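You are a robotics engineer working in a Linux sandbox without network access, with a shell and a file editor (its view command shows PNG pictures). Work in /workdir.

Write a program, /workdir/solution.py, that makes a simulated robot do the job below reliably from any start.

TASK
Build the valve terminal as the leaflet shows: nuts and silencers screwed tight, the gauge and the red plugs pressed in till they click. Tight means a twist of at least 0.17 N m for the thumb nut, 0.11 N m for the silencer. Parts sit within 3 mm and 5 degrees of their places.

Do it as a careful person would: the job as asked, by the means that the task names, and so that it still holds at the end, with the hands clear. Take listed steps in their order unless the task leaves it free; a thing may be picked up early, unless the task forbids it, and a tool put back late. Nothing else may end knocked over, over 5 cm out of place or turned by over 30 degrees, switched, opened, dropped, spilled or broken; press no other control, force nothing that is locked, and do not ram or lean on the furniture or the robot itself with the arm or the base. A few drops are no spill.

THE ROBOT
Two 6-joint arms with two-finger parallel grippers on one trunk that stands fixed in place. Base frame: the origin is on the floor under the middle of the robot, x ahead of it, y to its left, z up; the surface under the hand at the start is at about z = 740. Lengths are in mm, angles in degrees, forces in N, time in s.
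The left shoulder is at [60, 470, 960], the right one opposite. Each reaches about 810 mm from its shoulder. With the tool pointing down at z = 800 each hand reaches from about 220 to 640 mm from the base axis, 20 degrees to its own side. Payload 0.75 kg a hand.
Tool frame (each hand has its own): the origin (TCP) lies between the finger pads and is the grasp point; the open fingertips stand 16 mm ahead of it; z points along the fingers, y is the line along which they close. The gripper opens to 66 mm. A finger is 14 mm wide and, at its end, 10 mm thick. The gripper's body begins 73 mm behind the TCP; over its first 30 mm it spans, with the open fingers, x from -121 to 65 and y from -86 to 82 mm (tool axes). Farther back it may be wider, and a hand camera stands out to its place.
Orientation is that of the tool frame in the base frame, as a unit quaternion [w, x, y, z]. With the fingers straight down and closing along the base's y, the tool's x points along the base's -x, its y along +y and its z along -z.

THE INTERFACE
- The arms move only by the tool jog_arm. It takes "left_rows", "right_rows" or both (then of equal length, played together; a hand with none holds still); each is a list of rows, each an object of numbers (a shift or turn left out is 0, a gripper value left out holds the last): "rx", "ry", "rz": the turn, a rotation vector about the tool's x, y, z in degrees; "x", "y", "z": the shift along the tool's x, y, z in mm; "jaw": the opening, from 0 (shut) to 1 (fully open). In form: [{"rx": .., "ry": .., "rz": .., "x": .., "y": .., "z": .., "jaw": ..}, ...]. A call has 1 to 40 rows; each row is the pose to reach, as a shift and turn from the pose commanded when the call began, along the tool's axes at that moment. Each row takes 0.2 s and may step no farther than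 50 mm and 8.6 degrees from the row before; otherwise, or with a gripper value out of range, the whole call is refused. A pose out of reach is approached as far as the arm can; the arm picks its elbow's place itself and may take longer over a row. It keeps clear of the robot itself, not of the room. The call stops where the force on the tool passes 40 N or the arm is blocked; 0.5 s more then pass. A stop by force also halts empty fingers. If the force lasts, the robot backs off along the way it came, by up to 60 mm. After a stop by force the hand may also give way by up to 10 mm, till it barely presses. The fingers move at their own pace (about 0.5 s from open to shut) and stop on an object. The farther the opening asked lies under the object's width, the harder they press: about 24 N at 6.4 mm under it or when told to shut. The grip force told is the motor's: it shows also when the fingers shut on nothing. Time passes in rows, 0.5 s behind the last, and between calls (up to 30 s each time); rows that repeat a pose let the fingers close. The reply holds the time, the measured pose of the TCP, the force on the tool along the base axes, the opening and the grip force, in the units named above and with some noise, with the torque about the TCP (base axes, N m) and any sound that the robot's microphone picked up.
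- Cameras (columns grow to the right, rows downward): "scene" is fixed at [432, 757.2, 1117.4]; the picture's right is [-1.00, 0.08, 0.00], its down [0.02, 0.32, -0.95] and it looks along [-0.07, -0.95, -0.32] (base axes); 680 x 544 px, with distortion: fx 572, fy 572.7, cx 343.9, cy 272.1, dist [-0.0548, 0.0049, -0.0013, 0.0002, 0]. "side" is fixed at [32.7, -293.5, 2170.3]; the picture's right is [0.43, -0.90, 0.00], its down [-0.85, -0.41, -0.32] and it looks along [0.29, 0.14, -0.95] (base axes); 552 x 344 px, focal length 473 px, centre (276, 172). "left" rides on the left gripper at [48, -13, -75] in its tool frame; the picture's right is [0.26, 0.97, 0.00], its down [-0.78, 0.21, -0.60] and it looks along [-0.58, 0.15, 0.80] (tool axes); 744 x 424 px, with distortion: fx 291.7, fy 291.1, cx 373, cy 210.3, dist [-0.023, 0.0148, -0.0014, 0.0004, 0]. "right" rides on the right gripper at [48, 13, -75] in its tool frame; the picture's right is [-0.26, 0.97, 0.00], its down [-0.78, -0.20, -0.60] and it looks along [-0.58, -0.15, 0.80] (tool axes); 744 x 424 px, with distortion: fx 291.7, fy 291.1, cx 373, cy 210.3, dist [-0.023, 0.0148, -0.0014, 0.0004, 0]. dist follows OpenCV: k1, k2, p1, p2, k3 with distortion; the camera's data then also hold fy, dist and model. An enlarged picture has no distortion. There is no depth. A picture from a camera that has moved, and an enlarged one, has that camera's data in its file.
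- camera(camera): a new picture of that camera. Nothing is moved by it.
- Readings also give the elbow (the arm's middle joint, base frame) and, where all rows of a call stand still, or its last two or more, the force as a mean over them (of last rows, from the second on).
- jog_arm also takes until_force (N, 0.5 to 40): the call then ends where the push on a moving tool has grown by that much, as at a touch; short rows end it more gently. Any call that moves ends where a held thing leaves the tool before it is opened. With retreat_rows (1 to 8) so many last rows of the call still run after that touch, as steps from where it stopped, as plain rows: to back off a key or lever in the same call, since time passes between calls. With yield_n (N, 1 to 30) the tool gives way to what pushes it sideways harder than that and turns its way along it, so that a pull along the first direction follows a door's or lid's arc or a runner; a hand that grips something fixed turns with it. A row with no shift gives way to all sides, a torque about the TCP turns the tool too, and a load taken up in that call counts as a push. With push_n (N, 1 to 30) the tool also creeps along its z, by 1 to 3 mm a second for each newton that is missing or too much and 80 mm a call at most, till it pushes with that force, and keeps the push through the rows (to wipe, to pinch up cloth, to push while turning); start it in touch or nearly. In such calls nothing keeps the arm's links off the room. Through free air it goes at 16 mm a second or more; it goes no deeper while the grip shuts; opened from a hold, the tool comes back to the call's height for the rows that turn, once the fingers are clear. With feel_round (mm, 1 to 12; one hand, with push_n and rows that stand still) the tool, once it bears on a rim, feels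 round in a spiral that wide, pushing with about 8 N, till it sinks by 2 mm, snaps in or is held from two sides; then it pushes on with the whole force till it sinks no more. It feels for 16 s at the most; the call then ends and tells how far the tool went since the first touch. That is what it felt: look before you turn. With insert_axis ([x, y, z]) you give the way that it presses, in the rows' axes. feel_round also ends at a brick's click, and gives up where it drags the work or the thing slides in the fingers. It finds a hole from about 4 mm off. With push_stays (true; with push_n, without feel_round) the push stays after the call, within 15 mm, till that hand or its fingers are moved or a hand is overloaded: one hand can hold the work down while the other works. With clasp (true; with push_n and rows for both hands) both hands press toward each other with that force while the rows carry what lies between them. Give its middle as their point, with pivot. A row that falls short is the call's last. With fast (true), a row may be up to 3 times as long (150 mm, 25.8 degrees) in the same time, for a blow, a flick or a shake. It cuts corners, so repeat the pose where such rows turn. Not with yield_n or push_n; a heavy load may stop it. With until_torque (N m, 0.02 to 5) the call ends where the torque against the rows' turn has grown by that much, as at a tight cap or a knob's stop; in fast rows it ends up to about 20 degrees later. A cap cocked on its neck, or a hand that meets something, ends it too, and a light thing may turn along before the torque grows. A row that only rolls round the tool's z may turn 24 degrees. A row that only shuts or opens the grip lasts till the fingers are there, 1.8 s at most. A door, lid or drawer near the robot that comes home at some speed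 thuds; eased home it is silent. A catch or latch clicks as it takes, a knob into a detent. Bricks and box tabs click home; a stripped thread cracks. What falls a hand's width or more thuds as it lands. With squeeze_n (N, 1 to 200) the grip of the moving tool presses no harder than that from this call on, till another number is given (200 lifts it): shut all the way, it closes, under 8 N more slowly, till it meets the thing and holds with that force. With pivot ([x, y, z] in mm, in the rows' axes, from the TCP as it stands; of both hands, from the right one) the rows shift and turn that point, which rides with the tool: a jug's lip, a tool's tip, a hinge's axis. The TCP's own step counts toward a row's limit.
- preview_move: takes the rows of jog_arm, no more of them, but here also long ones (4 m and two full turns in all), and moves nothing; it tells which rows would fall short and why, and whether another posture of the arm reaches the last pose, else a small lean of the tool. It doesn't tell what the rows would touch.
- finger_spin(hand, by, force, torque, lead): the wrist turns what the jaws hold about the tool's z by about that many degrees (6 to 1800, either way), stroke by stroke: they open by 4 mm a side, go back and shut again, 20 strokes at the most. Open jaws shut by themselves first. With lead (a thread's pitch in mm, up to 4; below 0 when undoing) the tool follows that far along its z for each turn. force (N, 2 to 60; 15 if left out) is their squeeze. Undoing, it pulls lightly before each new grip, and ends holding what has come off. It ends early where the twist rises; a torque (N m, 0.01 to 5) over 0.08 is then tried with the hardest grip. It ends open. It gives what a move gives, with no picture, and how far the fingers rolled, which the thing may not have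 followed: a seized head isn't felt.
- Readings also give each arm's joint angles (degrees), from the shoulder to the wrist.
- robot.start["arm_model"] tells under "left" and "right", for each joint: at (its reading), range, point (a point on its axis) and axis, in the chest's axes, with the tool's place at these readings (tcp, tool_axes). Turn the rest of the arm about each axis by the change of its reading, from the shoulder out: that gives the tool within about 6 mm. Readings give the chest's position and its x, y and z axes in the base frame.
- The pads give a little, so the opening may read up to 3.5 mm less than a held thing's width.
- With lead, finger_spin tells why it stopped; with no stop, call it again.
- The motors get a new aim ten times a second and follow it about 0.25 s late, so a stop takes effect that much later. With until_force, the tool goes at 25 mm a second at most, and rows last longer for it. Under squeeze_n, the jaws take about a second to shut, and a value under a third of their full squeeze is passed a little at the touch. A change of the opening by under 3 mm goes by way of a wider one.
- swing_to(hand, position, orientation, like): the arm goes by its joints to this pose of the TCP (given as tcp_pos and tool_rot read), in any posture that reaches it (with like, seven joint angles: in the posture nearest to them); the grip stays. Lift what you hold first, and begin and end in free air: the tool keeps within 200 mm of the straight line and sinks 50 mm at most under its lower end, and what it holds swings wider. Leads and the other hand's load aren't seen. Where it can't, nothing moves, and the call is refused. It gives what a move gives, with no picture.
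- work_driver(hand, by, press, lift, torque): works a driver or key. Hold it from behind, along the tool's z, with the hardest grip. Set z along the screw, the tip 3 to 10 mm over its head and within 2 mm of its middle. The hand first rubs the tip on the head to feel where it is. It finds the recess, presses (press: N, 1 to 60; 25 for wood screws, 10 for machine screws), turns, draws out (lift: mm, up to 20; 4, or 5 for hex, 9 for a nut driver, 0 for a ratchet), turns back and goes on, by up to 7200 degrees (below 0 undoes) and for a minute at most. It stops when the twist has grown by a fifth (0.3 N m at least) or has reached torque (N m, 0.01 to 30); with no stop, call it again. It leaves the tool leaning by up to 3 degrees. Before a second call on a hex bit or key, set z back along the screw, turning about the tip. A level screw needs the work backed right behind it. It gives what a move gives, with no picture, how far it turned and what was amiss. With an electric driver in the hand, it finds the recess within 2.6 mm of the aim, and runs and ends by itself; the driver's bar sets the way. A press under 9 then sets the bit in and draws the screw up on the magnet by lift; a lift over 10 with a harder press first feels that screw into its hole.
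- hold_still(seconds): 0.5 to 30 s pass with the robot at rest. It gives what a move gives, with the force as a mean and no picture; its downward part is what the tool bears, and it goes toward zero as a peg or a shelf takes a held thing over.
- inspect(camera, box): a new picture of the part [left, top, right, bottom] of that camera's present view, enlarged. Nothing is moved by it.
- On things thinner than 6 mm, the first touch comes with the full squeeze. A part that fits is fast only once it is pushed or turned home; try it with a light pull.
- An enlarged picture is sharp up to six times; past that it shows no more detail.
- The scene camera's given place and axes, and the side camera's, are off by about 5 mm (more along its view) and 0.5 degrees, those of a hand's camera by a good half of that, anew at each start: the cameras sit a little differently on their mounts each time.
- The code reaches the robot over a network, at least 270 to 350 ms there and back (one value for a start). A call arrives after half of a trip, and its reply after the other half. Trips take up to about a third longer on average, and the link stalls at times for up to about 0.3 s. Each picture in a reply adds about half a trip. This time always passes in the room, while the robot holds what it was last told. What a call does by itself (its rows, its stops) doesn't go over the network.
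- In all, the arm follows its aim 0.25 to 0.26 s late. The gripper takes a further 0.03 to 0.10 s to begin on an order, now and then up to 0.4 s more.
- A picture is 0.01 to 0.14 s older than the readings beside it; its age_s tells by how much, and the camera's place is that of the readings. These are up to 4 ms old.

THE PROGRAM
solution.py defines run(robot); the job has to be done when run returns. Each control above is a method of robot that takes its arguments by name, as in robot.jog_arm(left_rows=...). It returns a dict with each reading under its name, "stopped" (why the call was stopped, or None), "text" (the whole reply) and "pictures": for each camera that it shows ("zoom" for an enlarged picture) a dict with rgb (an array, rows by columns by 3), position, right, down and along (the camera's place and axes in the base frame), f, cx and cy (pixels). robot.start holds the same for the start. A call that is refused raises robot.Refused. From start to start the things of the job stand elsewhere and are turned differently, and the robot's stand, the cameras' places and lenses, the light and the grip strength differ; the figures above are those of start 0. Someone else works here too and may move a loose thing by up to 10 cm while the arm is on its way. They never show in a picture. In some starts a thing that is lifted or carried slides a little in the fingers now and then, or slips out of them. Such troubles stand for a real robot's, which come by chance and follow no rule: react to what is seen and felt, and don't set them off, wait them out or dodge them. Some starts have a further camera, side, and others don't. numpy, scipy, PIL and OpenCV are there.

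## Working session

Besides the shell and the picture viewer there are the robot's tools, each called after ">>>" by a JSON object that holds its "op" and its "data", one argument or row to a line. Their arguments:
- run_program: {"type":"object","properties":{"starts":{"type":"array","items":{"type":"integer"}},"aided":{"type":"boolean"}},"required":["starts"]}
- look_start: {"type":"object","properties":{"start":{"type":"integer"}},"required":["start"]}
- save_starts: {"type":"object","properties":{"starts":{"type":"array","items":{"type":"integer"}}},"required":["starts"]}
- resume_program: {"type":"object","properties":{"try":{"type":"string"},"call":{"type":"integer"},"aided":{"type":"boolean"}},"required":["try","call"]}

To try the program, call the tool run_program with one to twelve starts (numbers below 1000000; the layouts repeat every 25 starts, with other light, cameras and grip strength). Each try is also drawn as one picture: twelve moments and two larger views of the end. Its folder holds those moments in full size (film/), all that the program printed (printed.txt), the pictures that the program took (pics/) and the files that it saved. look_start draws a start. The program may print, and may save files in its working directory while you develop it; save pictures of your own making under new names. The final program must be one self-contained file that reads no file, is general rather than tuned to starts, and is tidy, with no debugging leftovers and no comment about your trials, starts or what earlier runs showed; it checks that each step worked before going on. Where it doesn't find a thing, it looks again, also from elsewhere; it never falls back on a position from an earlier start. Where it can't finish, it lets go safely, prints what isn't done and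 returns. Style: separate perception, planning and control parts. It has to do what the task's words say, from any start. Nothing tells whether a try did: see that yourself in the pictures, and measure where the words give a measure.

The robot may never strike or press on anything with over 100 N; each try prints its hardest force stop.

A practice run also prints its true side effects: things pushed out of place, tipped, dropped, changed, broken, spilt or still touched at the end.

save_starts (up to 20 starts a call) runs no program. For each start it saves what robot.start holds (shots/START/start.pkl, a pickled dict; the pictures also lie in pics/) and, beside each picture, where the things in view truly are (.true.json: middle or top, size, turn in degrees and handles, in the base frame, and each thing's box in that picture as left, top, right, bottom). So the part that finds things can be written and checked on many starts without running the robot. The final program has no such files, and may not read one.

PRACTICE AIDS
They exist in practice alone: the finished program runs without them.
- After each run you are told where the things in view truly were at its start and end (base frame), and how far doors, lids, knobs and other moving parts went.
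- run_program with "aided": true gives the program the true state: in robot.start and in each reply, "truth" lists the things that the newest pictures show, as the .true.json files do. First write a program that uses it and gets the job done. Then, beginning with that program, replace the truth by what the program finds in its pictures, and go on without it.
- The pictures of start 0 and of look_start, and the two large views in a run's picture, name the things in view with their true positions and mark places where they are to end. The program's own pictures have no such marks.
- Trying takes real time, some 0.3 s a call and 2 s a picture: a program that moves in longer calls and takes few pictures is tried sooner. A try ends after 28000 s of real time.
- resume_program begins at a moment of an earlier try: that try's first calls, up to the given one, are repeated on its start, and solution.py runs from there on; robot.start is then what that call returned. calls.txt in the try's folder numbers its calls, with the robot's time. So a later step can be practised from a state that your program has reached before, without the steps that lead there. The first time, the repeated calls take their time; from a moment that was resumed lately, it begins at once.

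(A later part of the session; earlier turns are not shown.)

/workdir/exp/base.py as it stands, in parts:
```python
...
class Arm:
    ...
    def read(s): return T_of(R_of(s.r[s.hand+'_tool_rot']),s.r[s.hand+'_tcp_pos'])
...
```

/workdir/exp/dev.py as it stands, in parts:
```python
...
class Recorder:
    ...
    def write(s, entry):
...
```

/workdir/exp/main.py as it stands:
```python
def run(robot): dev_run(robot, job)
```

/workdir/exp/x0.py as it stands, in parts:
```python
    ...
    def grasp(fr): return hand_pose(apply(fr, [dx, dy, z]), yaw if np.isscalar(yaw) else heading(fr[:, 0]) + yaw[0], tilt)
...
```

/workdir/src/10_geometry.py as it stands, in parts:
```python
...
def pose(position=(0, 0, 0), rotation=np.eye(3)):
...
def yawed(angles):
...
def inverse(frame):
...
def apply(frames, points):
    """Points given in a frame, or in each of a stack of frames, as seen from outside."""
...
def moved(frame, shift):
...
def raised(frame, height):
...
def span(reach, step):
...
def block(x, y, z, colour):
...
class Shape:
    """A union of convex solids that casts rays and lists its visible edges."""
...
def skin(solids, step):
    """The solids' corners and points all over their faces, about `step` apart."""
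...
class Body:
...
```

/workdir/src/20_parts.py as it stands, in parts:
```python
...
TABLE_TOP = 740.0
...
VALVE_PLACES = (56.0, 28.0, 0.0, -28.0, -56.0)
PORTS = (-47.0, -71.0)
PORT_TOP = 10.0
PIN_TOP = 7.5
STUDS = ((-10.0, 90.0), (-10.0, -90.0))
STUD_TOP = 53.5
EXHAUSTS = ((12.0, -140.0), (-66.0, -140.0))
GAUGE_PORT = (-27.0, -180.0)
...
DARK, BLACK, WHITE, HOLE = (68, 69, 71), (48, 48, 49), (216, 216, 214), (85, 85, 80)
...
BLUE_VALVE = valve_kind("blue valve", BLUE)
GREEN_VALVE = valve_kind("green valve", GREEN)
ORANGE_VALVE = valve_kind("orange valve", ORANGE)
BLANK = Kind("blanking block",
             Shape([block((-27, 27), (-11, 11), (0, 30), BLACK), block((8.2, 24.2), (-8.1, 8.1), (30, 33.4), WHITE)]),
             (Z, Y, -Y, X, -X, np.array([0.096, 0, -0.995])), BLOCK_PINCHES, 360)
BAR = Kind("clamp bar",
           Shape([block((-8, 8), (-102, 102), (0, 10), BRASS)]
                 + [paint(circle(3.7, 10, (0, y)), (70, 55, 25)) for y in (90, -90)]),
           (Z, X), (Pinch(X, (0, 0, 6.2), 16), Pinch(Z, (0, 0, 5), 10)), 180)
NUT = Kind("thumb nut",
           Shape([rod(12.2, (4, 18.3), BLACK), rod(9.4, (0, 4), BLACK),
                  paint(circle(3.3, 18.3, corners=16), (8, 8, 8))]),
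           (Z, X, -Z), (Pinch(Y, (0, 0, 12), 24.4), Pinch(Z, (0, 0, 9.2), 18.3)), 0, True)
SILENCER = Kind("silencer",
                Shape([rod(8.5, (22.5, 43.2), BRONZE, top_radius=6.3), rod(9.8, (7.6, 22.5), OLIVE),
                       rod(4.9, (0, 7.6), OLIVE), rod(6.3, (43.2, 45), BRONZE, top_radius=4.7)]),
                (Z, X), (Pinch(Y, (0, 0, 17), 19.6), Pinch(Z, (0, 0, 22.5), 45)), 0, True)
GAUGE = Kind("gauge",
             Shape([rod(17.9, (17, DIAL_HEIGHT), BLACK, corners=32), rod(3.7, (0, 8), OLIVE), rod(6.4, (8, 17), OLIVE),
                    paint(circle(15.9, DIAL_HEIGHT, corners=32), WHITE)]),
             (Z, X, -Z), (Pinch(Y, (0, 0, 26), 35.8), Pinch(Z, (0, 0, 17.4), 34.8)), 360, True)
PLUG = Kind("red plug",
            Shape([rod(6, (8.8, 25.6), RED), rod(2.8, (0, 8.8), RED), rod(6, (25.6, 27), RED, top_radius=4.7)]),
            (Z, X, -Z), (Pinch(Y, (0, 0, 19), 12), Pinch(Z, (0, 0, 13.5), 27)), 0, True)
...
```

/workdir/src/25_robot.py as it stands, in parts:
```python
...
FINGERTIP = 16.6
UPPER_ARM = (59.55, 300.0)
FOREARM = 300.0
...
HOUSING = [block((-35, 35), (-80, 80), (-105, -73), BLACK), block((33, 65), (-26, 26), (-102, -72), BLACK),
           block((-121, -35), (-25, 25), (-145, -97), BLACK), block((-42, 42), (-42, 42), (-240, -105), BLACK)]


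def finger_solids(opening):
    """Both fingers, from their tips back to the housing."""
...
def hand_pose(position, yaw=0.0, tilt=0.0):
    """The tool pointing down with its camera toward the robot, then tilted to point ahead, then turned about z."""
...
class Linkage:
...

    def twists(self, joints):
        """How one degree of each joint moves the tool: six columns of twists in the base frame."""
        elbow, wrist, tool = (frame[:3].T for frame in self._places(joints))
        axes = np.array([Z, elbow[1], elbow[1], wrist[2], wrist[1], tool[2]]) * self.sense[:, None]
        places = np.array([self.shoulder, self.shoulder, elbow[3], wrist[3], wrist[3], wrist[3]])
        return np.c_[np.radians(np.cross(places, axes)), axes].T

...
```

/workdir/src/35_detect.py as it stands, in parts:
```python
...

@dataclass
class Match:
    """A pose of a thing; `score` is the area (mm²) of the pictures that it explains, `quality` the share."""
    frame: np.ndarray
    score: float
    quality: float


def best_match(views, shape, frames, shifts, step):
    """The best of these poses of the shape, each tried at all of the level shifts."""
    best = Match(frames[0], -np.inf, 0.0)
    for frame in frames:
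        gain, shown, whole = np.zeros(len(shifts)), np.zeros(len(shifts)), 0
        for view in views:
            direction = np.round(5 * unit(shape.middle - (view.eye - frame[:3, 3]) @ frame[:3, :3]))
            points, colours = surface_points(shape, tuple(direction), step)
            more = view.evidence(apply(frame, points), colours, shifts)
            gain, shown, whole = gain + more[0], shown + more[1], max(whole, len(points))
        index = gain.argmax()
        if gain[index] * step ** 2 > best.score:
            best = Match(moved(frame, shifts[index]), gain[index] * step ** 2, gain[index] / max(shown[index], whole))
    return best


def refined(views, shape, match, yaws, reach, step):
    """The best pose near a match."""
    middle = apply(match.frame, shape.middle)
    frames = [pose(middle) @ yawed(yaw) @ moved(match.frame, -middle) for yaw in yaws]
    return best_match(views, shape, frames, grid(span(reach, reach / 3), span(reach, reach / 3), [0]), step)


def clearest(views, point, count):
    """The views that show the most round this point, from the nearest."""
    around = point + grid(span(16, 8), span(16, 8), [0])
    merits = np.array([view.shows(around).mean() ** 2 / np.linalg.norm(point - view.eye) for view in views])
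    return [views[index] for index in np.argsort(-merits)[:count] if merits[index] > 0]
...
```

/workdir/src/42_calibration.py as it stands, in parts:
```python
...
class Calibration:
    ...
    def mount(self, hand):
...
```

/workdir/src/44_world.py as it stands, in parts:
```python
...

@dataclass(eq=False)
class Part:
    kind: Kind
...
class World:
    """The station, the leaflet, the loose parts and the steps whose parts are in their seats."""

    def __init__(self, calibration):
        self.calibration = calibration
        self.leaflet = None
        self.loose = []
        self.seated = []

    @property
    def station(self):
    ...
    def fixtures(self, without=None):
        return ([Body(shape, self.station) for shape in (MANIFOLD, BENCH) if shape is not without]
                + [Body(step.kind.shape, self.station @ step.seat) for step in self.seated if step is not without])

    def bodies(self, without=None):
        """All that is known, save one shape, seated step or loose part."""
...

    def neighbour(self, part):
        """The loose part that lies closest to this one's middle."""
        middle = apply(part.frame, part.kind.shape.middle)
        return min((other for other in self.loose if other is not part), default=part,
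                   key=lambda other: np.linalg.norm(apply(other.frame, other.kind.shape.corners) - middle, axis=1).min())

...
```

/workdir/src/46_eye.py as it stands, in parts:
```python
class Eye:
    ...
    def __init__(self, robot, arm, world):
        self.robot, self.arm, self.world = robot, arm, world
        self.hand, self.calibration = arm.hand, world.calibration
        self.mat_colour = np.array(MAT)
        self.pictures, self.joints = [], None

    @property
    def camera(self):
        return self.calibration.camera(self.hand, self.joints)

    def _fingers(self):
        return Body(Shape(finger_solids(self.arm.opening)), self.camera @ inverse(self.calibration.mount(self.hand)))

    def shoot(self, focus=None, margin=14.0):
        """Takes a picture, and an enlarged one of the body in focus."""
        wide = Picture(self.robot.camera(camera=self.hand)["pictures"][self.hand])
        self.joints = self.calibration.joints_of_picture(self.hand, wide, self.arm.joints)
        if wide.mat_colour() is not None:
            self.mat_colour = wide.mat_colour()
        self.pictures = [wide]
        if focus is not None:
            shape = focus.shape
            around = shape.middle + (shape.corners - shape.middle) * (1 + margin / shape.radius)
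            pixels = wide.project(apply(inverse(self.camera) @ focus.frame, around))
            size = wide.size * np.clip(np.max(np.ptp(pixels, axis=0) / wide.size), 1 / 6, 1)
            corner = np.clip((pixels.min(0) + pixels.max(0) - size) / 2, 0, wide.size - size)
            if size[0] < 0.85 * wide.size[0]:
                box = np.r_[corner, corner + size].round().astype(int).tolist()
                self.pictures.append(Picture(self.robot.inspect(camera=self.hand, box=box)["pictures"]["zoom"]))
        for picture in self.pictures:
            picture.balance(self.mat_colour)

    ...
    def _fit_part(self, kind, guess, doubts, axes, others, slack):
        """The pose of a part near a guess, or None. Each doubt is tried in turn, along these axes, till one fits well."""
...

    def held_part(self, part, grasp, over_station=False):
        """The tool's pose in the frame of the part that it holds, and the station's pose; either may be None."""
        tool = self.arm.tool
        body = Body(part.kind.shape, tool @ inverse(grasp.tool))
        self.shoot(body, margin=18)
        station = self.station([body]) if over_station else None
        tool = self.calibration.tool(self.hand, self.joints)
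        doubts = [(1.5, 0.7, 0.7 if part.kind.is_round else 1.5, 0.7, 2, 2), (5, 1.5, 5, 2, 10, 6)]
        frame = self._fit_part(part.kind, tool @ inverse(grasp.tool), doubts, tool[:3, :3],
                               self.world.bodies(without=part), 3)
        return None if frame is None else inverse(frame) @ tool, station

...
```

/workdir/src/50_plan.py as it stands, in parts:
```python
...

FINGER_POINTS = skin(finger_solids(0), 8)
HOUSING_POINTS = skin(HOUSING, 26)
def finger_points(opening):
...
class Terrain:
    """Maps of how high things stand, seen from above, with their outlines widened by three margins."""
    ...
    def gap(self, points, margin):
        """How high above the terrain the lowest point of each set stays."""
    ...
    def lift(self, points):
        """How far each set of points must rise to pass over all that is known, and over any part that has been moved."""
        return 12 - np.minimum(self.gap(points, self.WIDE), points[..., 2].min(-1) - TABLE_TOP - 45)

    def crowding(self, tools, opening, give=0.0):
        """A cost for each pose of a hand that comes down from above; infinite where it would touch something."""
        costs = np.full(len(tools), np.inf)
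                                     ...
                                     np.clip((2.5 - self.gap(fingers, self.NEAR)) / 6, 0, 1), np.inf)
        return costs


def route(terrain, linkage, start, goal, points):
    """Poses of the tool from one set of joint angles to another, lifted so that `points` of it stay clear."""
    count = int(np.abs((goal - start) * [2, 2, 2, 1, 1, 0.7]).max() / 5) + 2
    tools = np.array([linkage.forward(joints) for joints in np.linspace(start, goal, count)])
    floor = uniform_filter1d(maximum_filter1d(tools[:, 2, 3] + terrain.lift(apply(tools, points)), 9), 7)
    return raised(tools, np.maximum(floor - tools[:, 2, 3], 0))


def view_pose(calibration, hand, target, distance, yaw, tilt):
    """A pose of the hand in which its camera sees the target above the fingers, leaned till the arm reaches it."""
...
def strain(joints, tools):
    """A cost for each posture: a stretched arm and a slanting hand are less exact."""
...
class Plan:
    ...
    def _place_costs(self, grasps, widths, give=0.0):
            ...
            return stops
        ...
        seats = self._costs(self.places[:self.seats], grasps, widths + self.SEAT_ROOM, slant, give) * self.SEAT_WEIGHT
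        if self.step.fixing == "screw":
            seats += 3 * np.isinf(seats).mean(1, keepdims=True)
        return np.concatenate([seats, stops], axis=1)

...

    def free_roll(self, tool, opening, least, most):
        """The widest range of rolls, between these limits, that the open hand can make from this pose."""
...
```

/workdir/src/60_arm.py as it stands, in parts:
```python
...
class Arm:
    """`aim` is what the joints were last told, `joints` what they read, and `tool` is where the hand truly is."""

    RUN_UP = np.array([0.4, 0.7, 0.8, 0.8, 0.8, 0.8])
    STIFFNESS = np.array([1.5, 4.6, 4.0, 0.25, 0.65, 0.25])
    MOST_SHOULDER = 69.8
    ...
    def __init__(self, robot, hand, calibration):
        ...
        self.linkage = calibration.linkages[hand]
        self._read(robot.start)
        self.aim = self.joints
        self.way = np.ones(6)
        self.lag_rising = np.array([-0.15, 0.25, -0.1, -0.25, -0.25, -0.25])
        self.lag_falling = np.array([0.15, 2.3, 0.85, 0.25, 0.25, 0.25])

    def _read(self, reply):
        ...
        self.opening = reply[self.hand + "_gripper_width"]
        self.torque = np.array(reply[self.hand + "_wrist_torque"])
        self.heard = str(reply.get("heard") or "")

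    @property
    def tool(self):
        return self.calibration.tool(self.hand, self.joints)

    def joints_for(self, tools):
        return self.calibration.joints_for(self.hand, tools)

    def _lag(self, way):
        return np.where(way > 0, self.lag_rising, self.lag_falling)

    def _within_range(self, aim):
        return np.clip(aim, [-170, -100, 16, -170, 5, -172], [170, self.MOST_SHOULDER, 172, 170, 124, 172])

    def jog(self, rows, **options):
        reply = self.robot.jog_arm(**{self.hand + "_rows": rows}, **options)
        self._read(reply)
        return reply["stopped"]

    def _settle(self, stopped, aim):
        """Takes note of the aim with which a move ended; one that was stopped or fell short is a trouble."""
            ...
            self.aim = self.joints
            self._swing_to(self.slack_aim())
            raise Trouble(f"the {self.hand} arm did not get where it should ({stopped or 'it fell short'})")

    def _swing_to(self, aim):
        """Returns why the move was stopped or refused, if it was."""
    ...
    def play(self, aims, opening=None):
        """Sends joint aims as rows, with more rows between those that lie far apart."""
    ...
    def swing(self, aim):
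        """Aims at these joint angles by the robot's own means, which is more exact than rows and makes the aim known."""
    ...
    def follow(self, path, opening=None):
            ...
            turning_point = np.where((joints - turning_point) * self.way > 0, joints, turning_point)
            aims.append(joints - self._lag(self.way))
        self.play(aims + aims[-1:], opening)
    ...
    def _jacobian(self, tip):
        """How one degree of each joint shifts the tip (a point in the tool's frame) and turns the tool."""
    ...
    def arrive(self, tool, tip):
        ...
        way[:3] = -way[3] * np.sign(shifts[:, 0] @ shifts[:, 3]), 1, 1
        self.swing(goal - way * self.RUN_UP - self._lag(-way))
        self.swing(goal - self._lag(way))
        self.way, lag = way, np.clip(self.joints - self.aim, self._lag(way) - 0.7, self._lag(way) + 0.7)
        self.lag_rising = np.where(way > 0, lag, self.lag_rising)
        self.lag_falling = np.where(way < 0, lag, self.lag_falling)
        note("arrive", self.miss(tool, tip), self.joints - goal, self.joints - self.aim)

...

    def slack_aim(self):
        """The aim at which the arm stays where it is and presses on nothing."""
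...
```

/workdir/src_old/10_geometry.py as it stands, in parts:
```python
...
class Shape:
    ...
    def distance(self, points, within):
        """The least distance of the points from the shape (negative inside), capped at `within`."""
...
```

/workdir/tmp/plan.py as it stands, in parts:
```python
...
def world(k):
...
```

```bash
cd /workdir && cp -r src src_0 && ./py - <<'E'
import re
def sub(path, old, new):
    s=open(path).read(); assert s.count(old)==1,(path,old,s.count(old)); open(path,'w').write(s.replace(old,new))

# ---- parts
s=open('src/20_parts.py').read()
s=s[:s.index('@dataclass(eq=False)\nclass Step:')]+'''@dataclass
class Thread:
    """How far above its seat a screw's thread starts, how high on it the fingertips go, and the twist that is tight."""
    length: float
    hold: float
    twist: float
    pitch: float = 1.0


@dataclass(eq=False)
class Step:
    """One part of the leaflet: its seat in the station, how far above it the part enters, and how it is fixed."""
    kind: Kind
    where: str
    seat: np.ndarray
    entry: float
    fixing: str
    thread: Thread = None

    def __str__(self):
        return f"the {self.kind.name} {self.where}"


VALVE_STEPS = [Step(kind, f"on place {index + 1}", pose((0, VALVE_PLACES[index], 0)), PIN_TOP, "set")
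               for kind, index in ((BLUE_VALVE, 0), (GREEN_VALVE, 1), (BLUE_VALVE, 3), (ORANGE_VALVE, 4), (BLANK, 2))]
BAR_STEP = Step(BAR, "over the studs", pose((STUDS[0][0], 0, 30)), STUD_TOP - 30, "set")
NUT_STEPS = [Step(NUT, f"on the {side} stud", pose((*at, 40)), STUD_TOP - 40, "screw", Thread(6.0, 10.0, 0.17))
             for side, at in zip(("left", "right"), STUDS)]
SILENCER_STEPS = [Step(SILENCER, f"in the {side} exhaust", pose((*at, -7)), 7, "screw", Thread(4.5, 13.0, 0.11))
                  for side, at in zip(("far", "near"), EXHAUSTS)]
GAUGE_STEP = Step(GAUGE, "in its port", pose((*GAUGE_PORT, -8)), 8, "press")
PLUG_STEPS = [Step(PLUG, f"in the {side} port of the blanked place", pose((x, 0, 1.2)), PORT_TOP - 1.2, "press")
              for side, x in zip(("far", "near"), PORTS)]
STEPS = [*VALVE_STEPS, BAR_STEP, *NUT_STEPS, *SILENCER_STEPS, GAUGE_STEP, *PLUG_STEPS]
'''
open('src/20_parts.py','w').write(s)

# ---- robot
sub('src/25_robot.py','''block((-121, -35), (-25, 25), (-145, -97), BLACK), block((-42, 42), (-42, 42), (-240, -105), BLACK)]
''','''block((-121, -35), (-25, 25), (-145, -97), BLACK), block((-42, 42), (-42, 42), (-240, -105), BLACK)]
FINGER_ENDS = [block((-7, 7), y, (-6, FINGERTIP - 0.1), BLACK) for y in ((-10, -0.1), (0.1, 10))]
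''')
sub('src/25_robot.py','''    def twists(self, joints):''','''    @staticmethod
    def reach(joints):
        """How far out from the shoulder the wrist is."""
        shoulder, elbow = np.radians(joints[1:3])
        return UPPER_ARM[0] * np.cos(shoulder) + UPPER_ARM[1] * np.sin(shoulder) + FOREARM * np.sin(shoulder + elbow)

    def twists(self, joints):''')

# ---- detect
sub('src/35_detect.py','np.zeros(len(shifts)), np.zeros(len(shifts)), 0\n','np.zeros(len(shifts)), np.zeros(len(shifts)), 1\n')

# ---- world
sub('src/44_world.py','''    """The station, the leaflet, the loose parts and the steps whose parts are in their seats."""
''','''    """The station, the leaflet and the loose parts.

    `seated` tells for each step whose part is in place how far above its seat it stands, and `fast` holds
    the steps whose parts have clicked in or been found tight."""
''')
sub('src/44_world.py','''        self.seated = []
''','''        self.seated = {}
        self.fast = set()
''')
sub('src/44_world.py','''                + [Body(step.kind.shape, self.station @ step.seat) for step in self.seated if step is not without])''',
'''                + [Body(step.kind.shape, self.station @ raised(step.seat, height))
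                   for step, height in self.seated.items() if step is not without])''')
sub('src/44_world.py','''    def neighbour(self, part):''','''    def astray(self, step):
        """The loose parts of the step's kind that lie on its seat, though not as they should."""
        seat = apply(self.station @ step.seat, step.kind.shape.middle)
        return [part for part in self.loose if part.kind is step.kind
                and np.linalg.norm((apply(part.frame, part.kind.shape.middle) - seat)[:2]) < 13]

    def is_done(self, step):
        return step in self.seated and (step.fixing == "set" or step in self.fast)

    def neighbour(self, part):''')

# ---- eye
sub('src/46_eye.py','''        self.pictures, self.joints = [], None

    @property
    def camera(self):
        return self.calibration.camera(self.hand, self.joints)

    def _fingers(self):
        return Body(Shape(finger_solids(self.arm.opening)), self.camera @ inverse(self.calibration.mount(self.hand)))
''','''        self.pictures = []

    @property
    def camera(self):
        return self.calibration.camera(self.hand, self.arm.joints)

    def _fingers(self):
        return Body(Shape(finger_solids(self.arm.opening)), self.arm.tool)
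''')
sub('src/46_eye.py','self.joints = self.calibration.joints_of_picture','self.arm.joints = self.calibration.joints_of_picture')
s=open('src/46_eye.py').read().replace('self.hand, self.joints','self.hand, self.arm.joints')
s=s[:s.index('    def held_part(')]+'''    def held_part(self, kind, grasp, over_station=False):
        """The tool's pose in the frame of the part that it holds, and the station's pose; either may be None."""
        body = Body(kind.shape, self.arm.tool @ inverse(grasp.tool))
        self.shoot(body, margin=18)
        station = self.station([body]) if over_station else None
        tool = self.arm.tool
        guess = tool @ inverse(grasp.tool)
        doubts = [(1.5, 0.7, 0.7 if kind.is_round else 1.5, 0.7, 2, 2), (5, 1.5, 5, 2, 10, 6)]
        frame = self._fit_part(kind, guess, doubts, tool[:3, :3], self.world.bodies(), 3)
        if frame is None:
            return None, station
        if kind is NUT:
            # Its sides merge with the black fingers, so the picture gives its direction but not its distance.
            middle, expected = (apply(place, kind.shape.middle) for place in (frame, guess))
            ray = middle - self.camera[:3, 3]
            frame = moved(frame, ray * ((expected - middle) @ tool[:3, 2]) / (ray @ tool[:3, 2]))
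        note_truth("held", kind, frame, self)
        return inverse(frame) @ tool, station

    def seated_part(self, step, height):
        """The pose of the step's part in the frame of its seat, looked for at that height; None when it isn't there."""
        body = Body(step.kind.shape, self.world.station @ raised(step.seat, height))
        self.shoot(body)
        station = self.station([] if step in self.world.seated else [body])
        seat = (self.world.station if station is None else station) @ step.seat
        doubts = [(0.4, 0.4, 2, 1.5, 1.5, 1.5), (4, 4, 6, 8, 8, 8)]
        frame = self._fit_part(step.kind, raised(seat, height), doubts, np.eye(3), self.world.bodies(without=step), 3)
        note_truth("seat", step.kind, frame, self)
        return None if frame is None else inverse(seat) @ frame
'''
open('src/46_eye.py','w').write(s)

# ---- plan
sub('src/50_plan.py','FINGER_POINTS = skin(finger_solids(0), 8)','FINGER_POINTS = skin(FINGER_ENDS + finger_solids(0), 8)')
sub('src/50_plan.py','return 12 - np.minimum(self.gap(points, self.WIDE), points[..., 2].min(-1) - TABLE_TOP - 45)','return 24 - np.minimum(self.gap(points, self.WIDE), points[..., 2].min(-1) - TABLE_TOP - 36)')
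sub('src/50_plan.py','''        return costs


def route(''','''        return costs

    def free_rolls(self, tool, opening, most):
        """The first and last of the longest run of rolls, up to `most` either way, in which the hand touches nothing."""
        rolls = span(most, 3)
        is_free = np.isfinite(self.crowding(tool @ yawed(rolls), opening))
        runs = [run[free] for run, free in zip(*(np.split(values, np.nonzero(~is_free)[0]) for values in (rolls, is_free)))]
        longest = max(runs, key=len)
        return (longest[0], longest[-1]) if len(longest) else (0.0, 0.0)


def route(''')
s=open('src/50_plan.py').read()
s=s[:s.index('    def free_roll(self, tool')]+'''    def anywhere(self, hand, grasp):
        """A pose low over a free spot for a part that is held in a way in which it can't be stood up."""
        tools = hand_pose(self.places[self.seats:, :3, 3])
        points = np.r_[apply(inverse(grasp.tool), skin(self.kind.shape.solids, 12)), finger_points(grasp.width)]
        rise = -self.terrain.gap(apply(tools, points), Terrain.NEAR)
        tools = raised(tools, rise)
        costs = np.minimum(strain(self.calibration.joints_for(hand, tools), tools), 100) + rise
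        return tools[costs.argmin()] @ inverse(grasp.tool)
'''
open('src/50_plan.py','w').write(s)
sub('src/50_plan.py','''        if self.step.fixing == "screw":
            seats += 3 * np.isinf(seats).mean(1, keepdims=True)
''','')

# ---- arm
sub('src/60_arm.py','''    """`aim` is what the joints were last told, `joints` what they read, and `tool` is where the hand truly is."""
''','''    """`aim` is what the joints were last told, `joints` what they read, and `tool` is where the hand truly is.

    `way` is the direction in which each joint last moved, and `heard` gathers the sounds picked up."""
''')
sub('src/60_arm.py','''        self._read(robot.start)
        self.aim = self.joints
        self.way = np.ones(6)
        self.lag_rising = np.array([-0.15, 0.25, -0.1, -0.25, -0.25, -0.25])
        self.lag_falling = np.array([0.15, 2.3, 0.85, 0.25, 0.25, 0.25])
''','''        self.heard = ""
        self._read(robot.start)
        self.aim = self.joints
        self.way = np.ones(6)
''')
sub('src/60_arm.py','''        self.torque = np.array(reply[self.hand + "_wrist_torque"])
        self.heard = str(reply.get("heard") or "")
''','''        self.is_squeezing = reply[self.hand + "_finger_force"] > 5
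        self.torque = np.array(reply[self.hand + "_wrist_torque"])
        self.heard += str(reply.get("heard") or "")
''')
sub('src/60_arm.py','''    def _lag(self, way):
        return np.where(way > 0, self.lag_rising, self.lag_falling)
''','''    @property
    def roll(self):
        """The wrist's reading, counted in the way that tightens a screw."""
        return self.joints[5] * self.linkage.sense[5]

    @property
    def twist(self):
        """The torque against tightening, the wrist's own friction included."""
        return -self.torque @ self.tool[:3, 2]

    def _lag(self, way, joints):
        """How far beyond their aim joints rest that have been rising (way 1) or falling (-1), or on average (0)."""
        reach = self.linkage.reach(joints)
        rising = np.array([-0.15, 0.002 * (reach - 330), -0.08, -0.22, -0.15, -0.2])
        falling = np.array([0.17, 0.0055 * reach, 0.8, 0.18, 0.28, 0.2])
        return (rising * (1 + way) + falling * (1 - way)) / 2
''')
sub('src/60_arm.py','joints - self._lag(self.way))','joints - self._lag(self.way, joints))')
sub('src/60_arm.py','''        self.swing(goal - way * self.RUN_UP - self._lag(-way))
        self.swing(goal - self._lag(way))
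        self.way, lag = way, np.clip(self.joints - self.aim, self._lag(way) - 0.7, self._lag(way) + 0.7)
        self.lag_rising = np.where(way > 0, lag, self.lag_rising)
        self.lag_falling = np.where(way < 0, lag, self.lag_falling)
''','''        self.swing(goal - way * self.RUN_UP - self._lag(-way, goal))
        self.swing(goal - self._lag(way, goal))
        self.way = way
''')
sub('src/60_arm.py','''        self._swing_to(self.slack_aim())
''','''        self._swing_to(self.resting_aim(self.joints))
''')
s=open('src/60_arm.py').read()
s=s[:s.index('    def slack_aim(self):')]+'''    def resting_aim(self, joints):
        """The aim at which the arm stays at these joint angles and presses on nothing."""
        return joints - self._lag(0, joints)

    def relax(self):
        self.swing(self.resting_aim(self.joints))

    def lean(self, force):
        """Gets the arm ready to sink, pressing down with about that force."""
        aim = self.joints - self._lag(np.eye(6)[1], self.joints)
        self.swing(aim - np.degrees(self._jacobian(np.zeros(3))[2]) / 1000 * force / self.STIFFNESS)

    def grip(self, opening):
        self.play([self.aim] * 2, opening)

    def swivel(self, axis, angle):
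        """Turns the hand about the z axis of that frame, keeping whatever push it has."""
        tools = axis @ yawed(np.linspace(0, angle, int(abs(angle) / 7) + 2)) @ inverse(axis) @ self.tool
        self.play(self.joints_for(tools) + self.aim - self.joints)

    def _rolled_aim(self, by):
        return self.aim + np.eye(6)[5] * by * self.linkage.sense[5]

    def spin(self, by, pace, until_torque=None):
        """Rolls the hand by `pace` degrees a row; returns whether the torque stopped it."""
        rows = [{"rz": float(angle)} for angle in np.linspace(0, by, int(abs(by) / pace) + 2)[1:]]
        stopped = self.jog(rows, **({"until_torque": until_torque} if until_torque else {}))
        resisted = "torque grew" in str(stopped)
        if resisted:
            self._swing_to(self.resting_aim(self.joints))
        else:
            self._settle(stopped, self._rolled_aim(by))
        return resisted

    def wrench(self, by):
        """Rolls the hand a little further, and returns the twist that it then holds."""
        self.swing(self._rolled_aim(by))
        return self.twist

    def feel_in(self, force):
        """Lets the robot feel round for a hole and push the part in; returns whether it felt the part go in."""
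        stopped = self.jog([{}] * 3, push_n=force, feel_round=4)
        self.aim = self.joints
        self.relax()
        return "sank" in str(stopped)
'''
open('src/60_arm.py','w').write(s)
E
grep -h -E "feel|first touch|snap|pop" runs/01[0-8]*/printed.txt runs/01[0-8]*/notes.txt 2>/dev/null | cut -c1-260 | head -20
```

```text
[43 120] TEXT jog_arm the right tool went since the first touch: [0.1, 0.0, -1.0]
[71 247] TEXT jog_arm the right tool went since the first touch: [0.1, -0.3, -1.0] | heard: snap | stopped in row 3 (right hand): it sank and bears again, or is held from two sides; the commanded pose is now the measured one
[96 299] TEXT jog_arm the right tool went since the first touch: [2.1, -0.9, -8.4] | stopped in row 3 (right hand): it sank and bears again, or is held from two sides; the commanded pose is now the measured one
[127 494] TEXT jog_arm the right tool went since the first touch: [0.4, 0.0, -0.8] | heard: snap | stopped in row 3 (right hand): it sank and bears again, or is held from two sides; the commanded pose is now the measured one
```

```bash
cd /workdir && ls && ls src exp tmp && wc -l src/* exp/*
```

```text
__pycache__
exp
mk
mont
nt
pics
py
runs
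shots
solution.py
src
src_0
src_old
start0
tmp
tools_m.py
exp:
all.py
ba.py
base.py
cfg.py
data.py
dev.py
dims.py
e1.py
e2.py
e3.py
kin.py
main.py
n1.py
x0.py
x1.py
x2.py
x3.py
x4.py
x5.py
x6.py
x7.py

src:
10_geometry.py
20_parts.py
25_robot.py
30_fit.py
35_detect.py
42_calibration.py
44_world.py
46_eye.py
50_plan.py
60_arm.py
70_skills.py
80_job.py

tmp:
a.png
a1.py
a2.py
a3.py
a4.py
a5.py
a6.py
a7.py
a7b.py
a7c.py
a8.py
a9.py
b.png
b1.py
b2.py
b3.py
b4.py
beam.py
col.py
cov.py
d1.txt
d2.txt
det.py
detall.sh
dial.py
fits5.pkl
fits5b.pkl
fr.py
jt.py
k.py
lag.npy
lag.py
lag2.py
lay.pkl
lay.py
logs.py
m1.png
m_scene0.png
m_scene1.png
m_side0.png
m_side1.png
pics.py
plan.py
plan2.py
plan3.py
plan4.py
planall.sh
planall.txt
prof.out
r3.txt
replay.py
show.py
st_0.pkl
st_1.pkl
st_10.pkl
st_11.pkl
st_12.pkl
st_13.pkl
st_14.pkl
st_16.pkl
st_17.pkl
st_19.pkl
st_2.pkl
st_20.pkl
st_23.pkl
st_3.pkl
st_4.pkl
st_5.pkl
st_6.pkl
st_7.pkl
st_8.pkl
st_9.pkl
stations.pkl
sunk.py
v
   234 src/10_geometry.py
   156 src/20_parts.py
    80 src/25_robot.py
   243 src/30_fit.py
   212 src/35_detect.py
   125 src/42_calibration.py
    79 src/44_world.py
   123 src/46_eye.py
   258 src/50_plan.py
   232 src/60_arm.py
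   174 src/70_skills.py
   162 src/80_job.py
     4 exp/all.py
    29 exp/ba.py
    62 exp/base.py
     2 exp/cfg.py
     9 exp/data.py
    87 exp/dev.py
    53 exp/dims.py
    27 exp/e1.py
    44 exp/e2.py
    22 exp/e3.py
    15 exp/kin.py
     1 exp/main.py
    35 exp/n1.py
   112 exp/x0.py
    14 exp/x1.py
    18 exp/x2.py
    22 exp/x3.py
    25 exp/x4.py
    19 exp/x5.py
    17 exp/x6.py
    16 exp/x7.py
  2711 total
```

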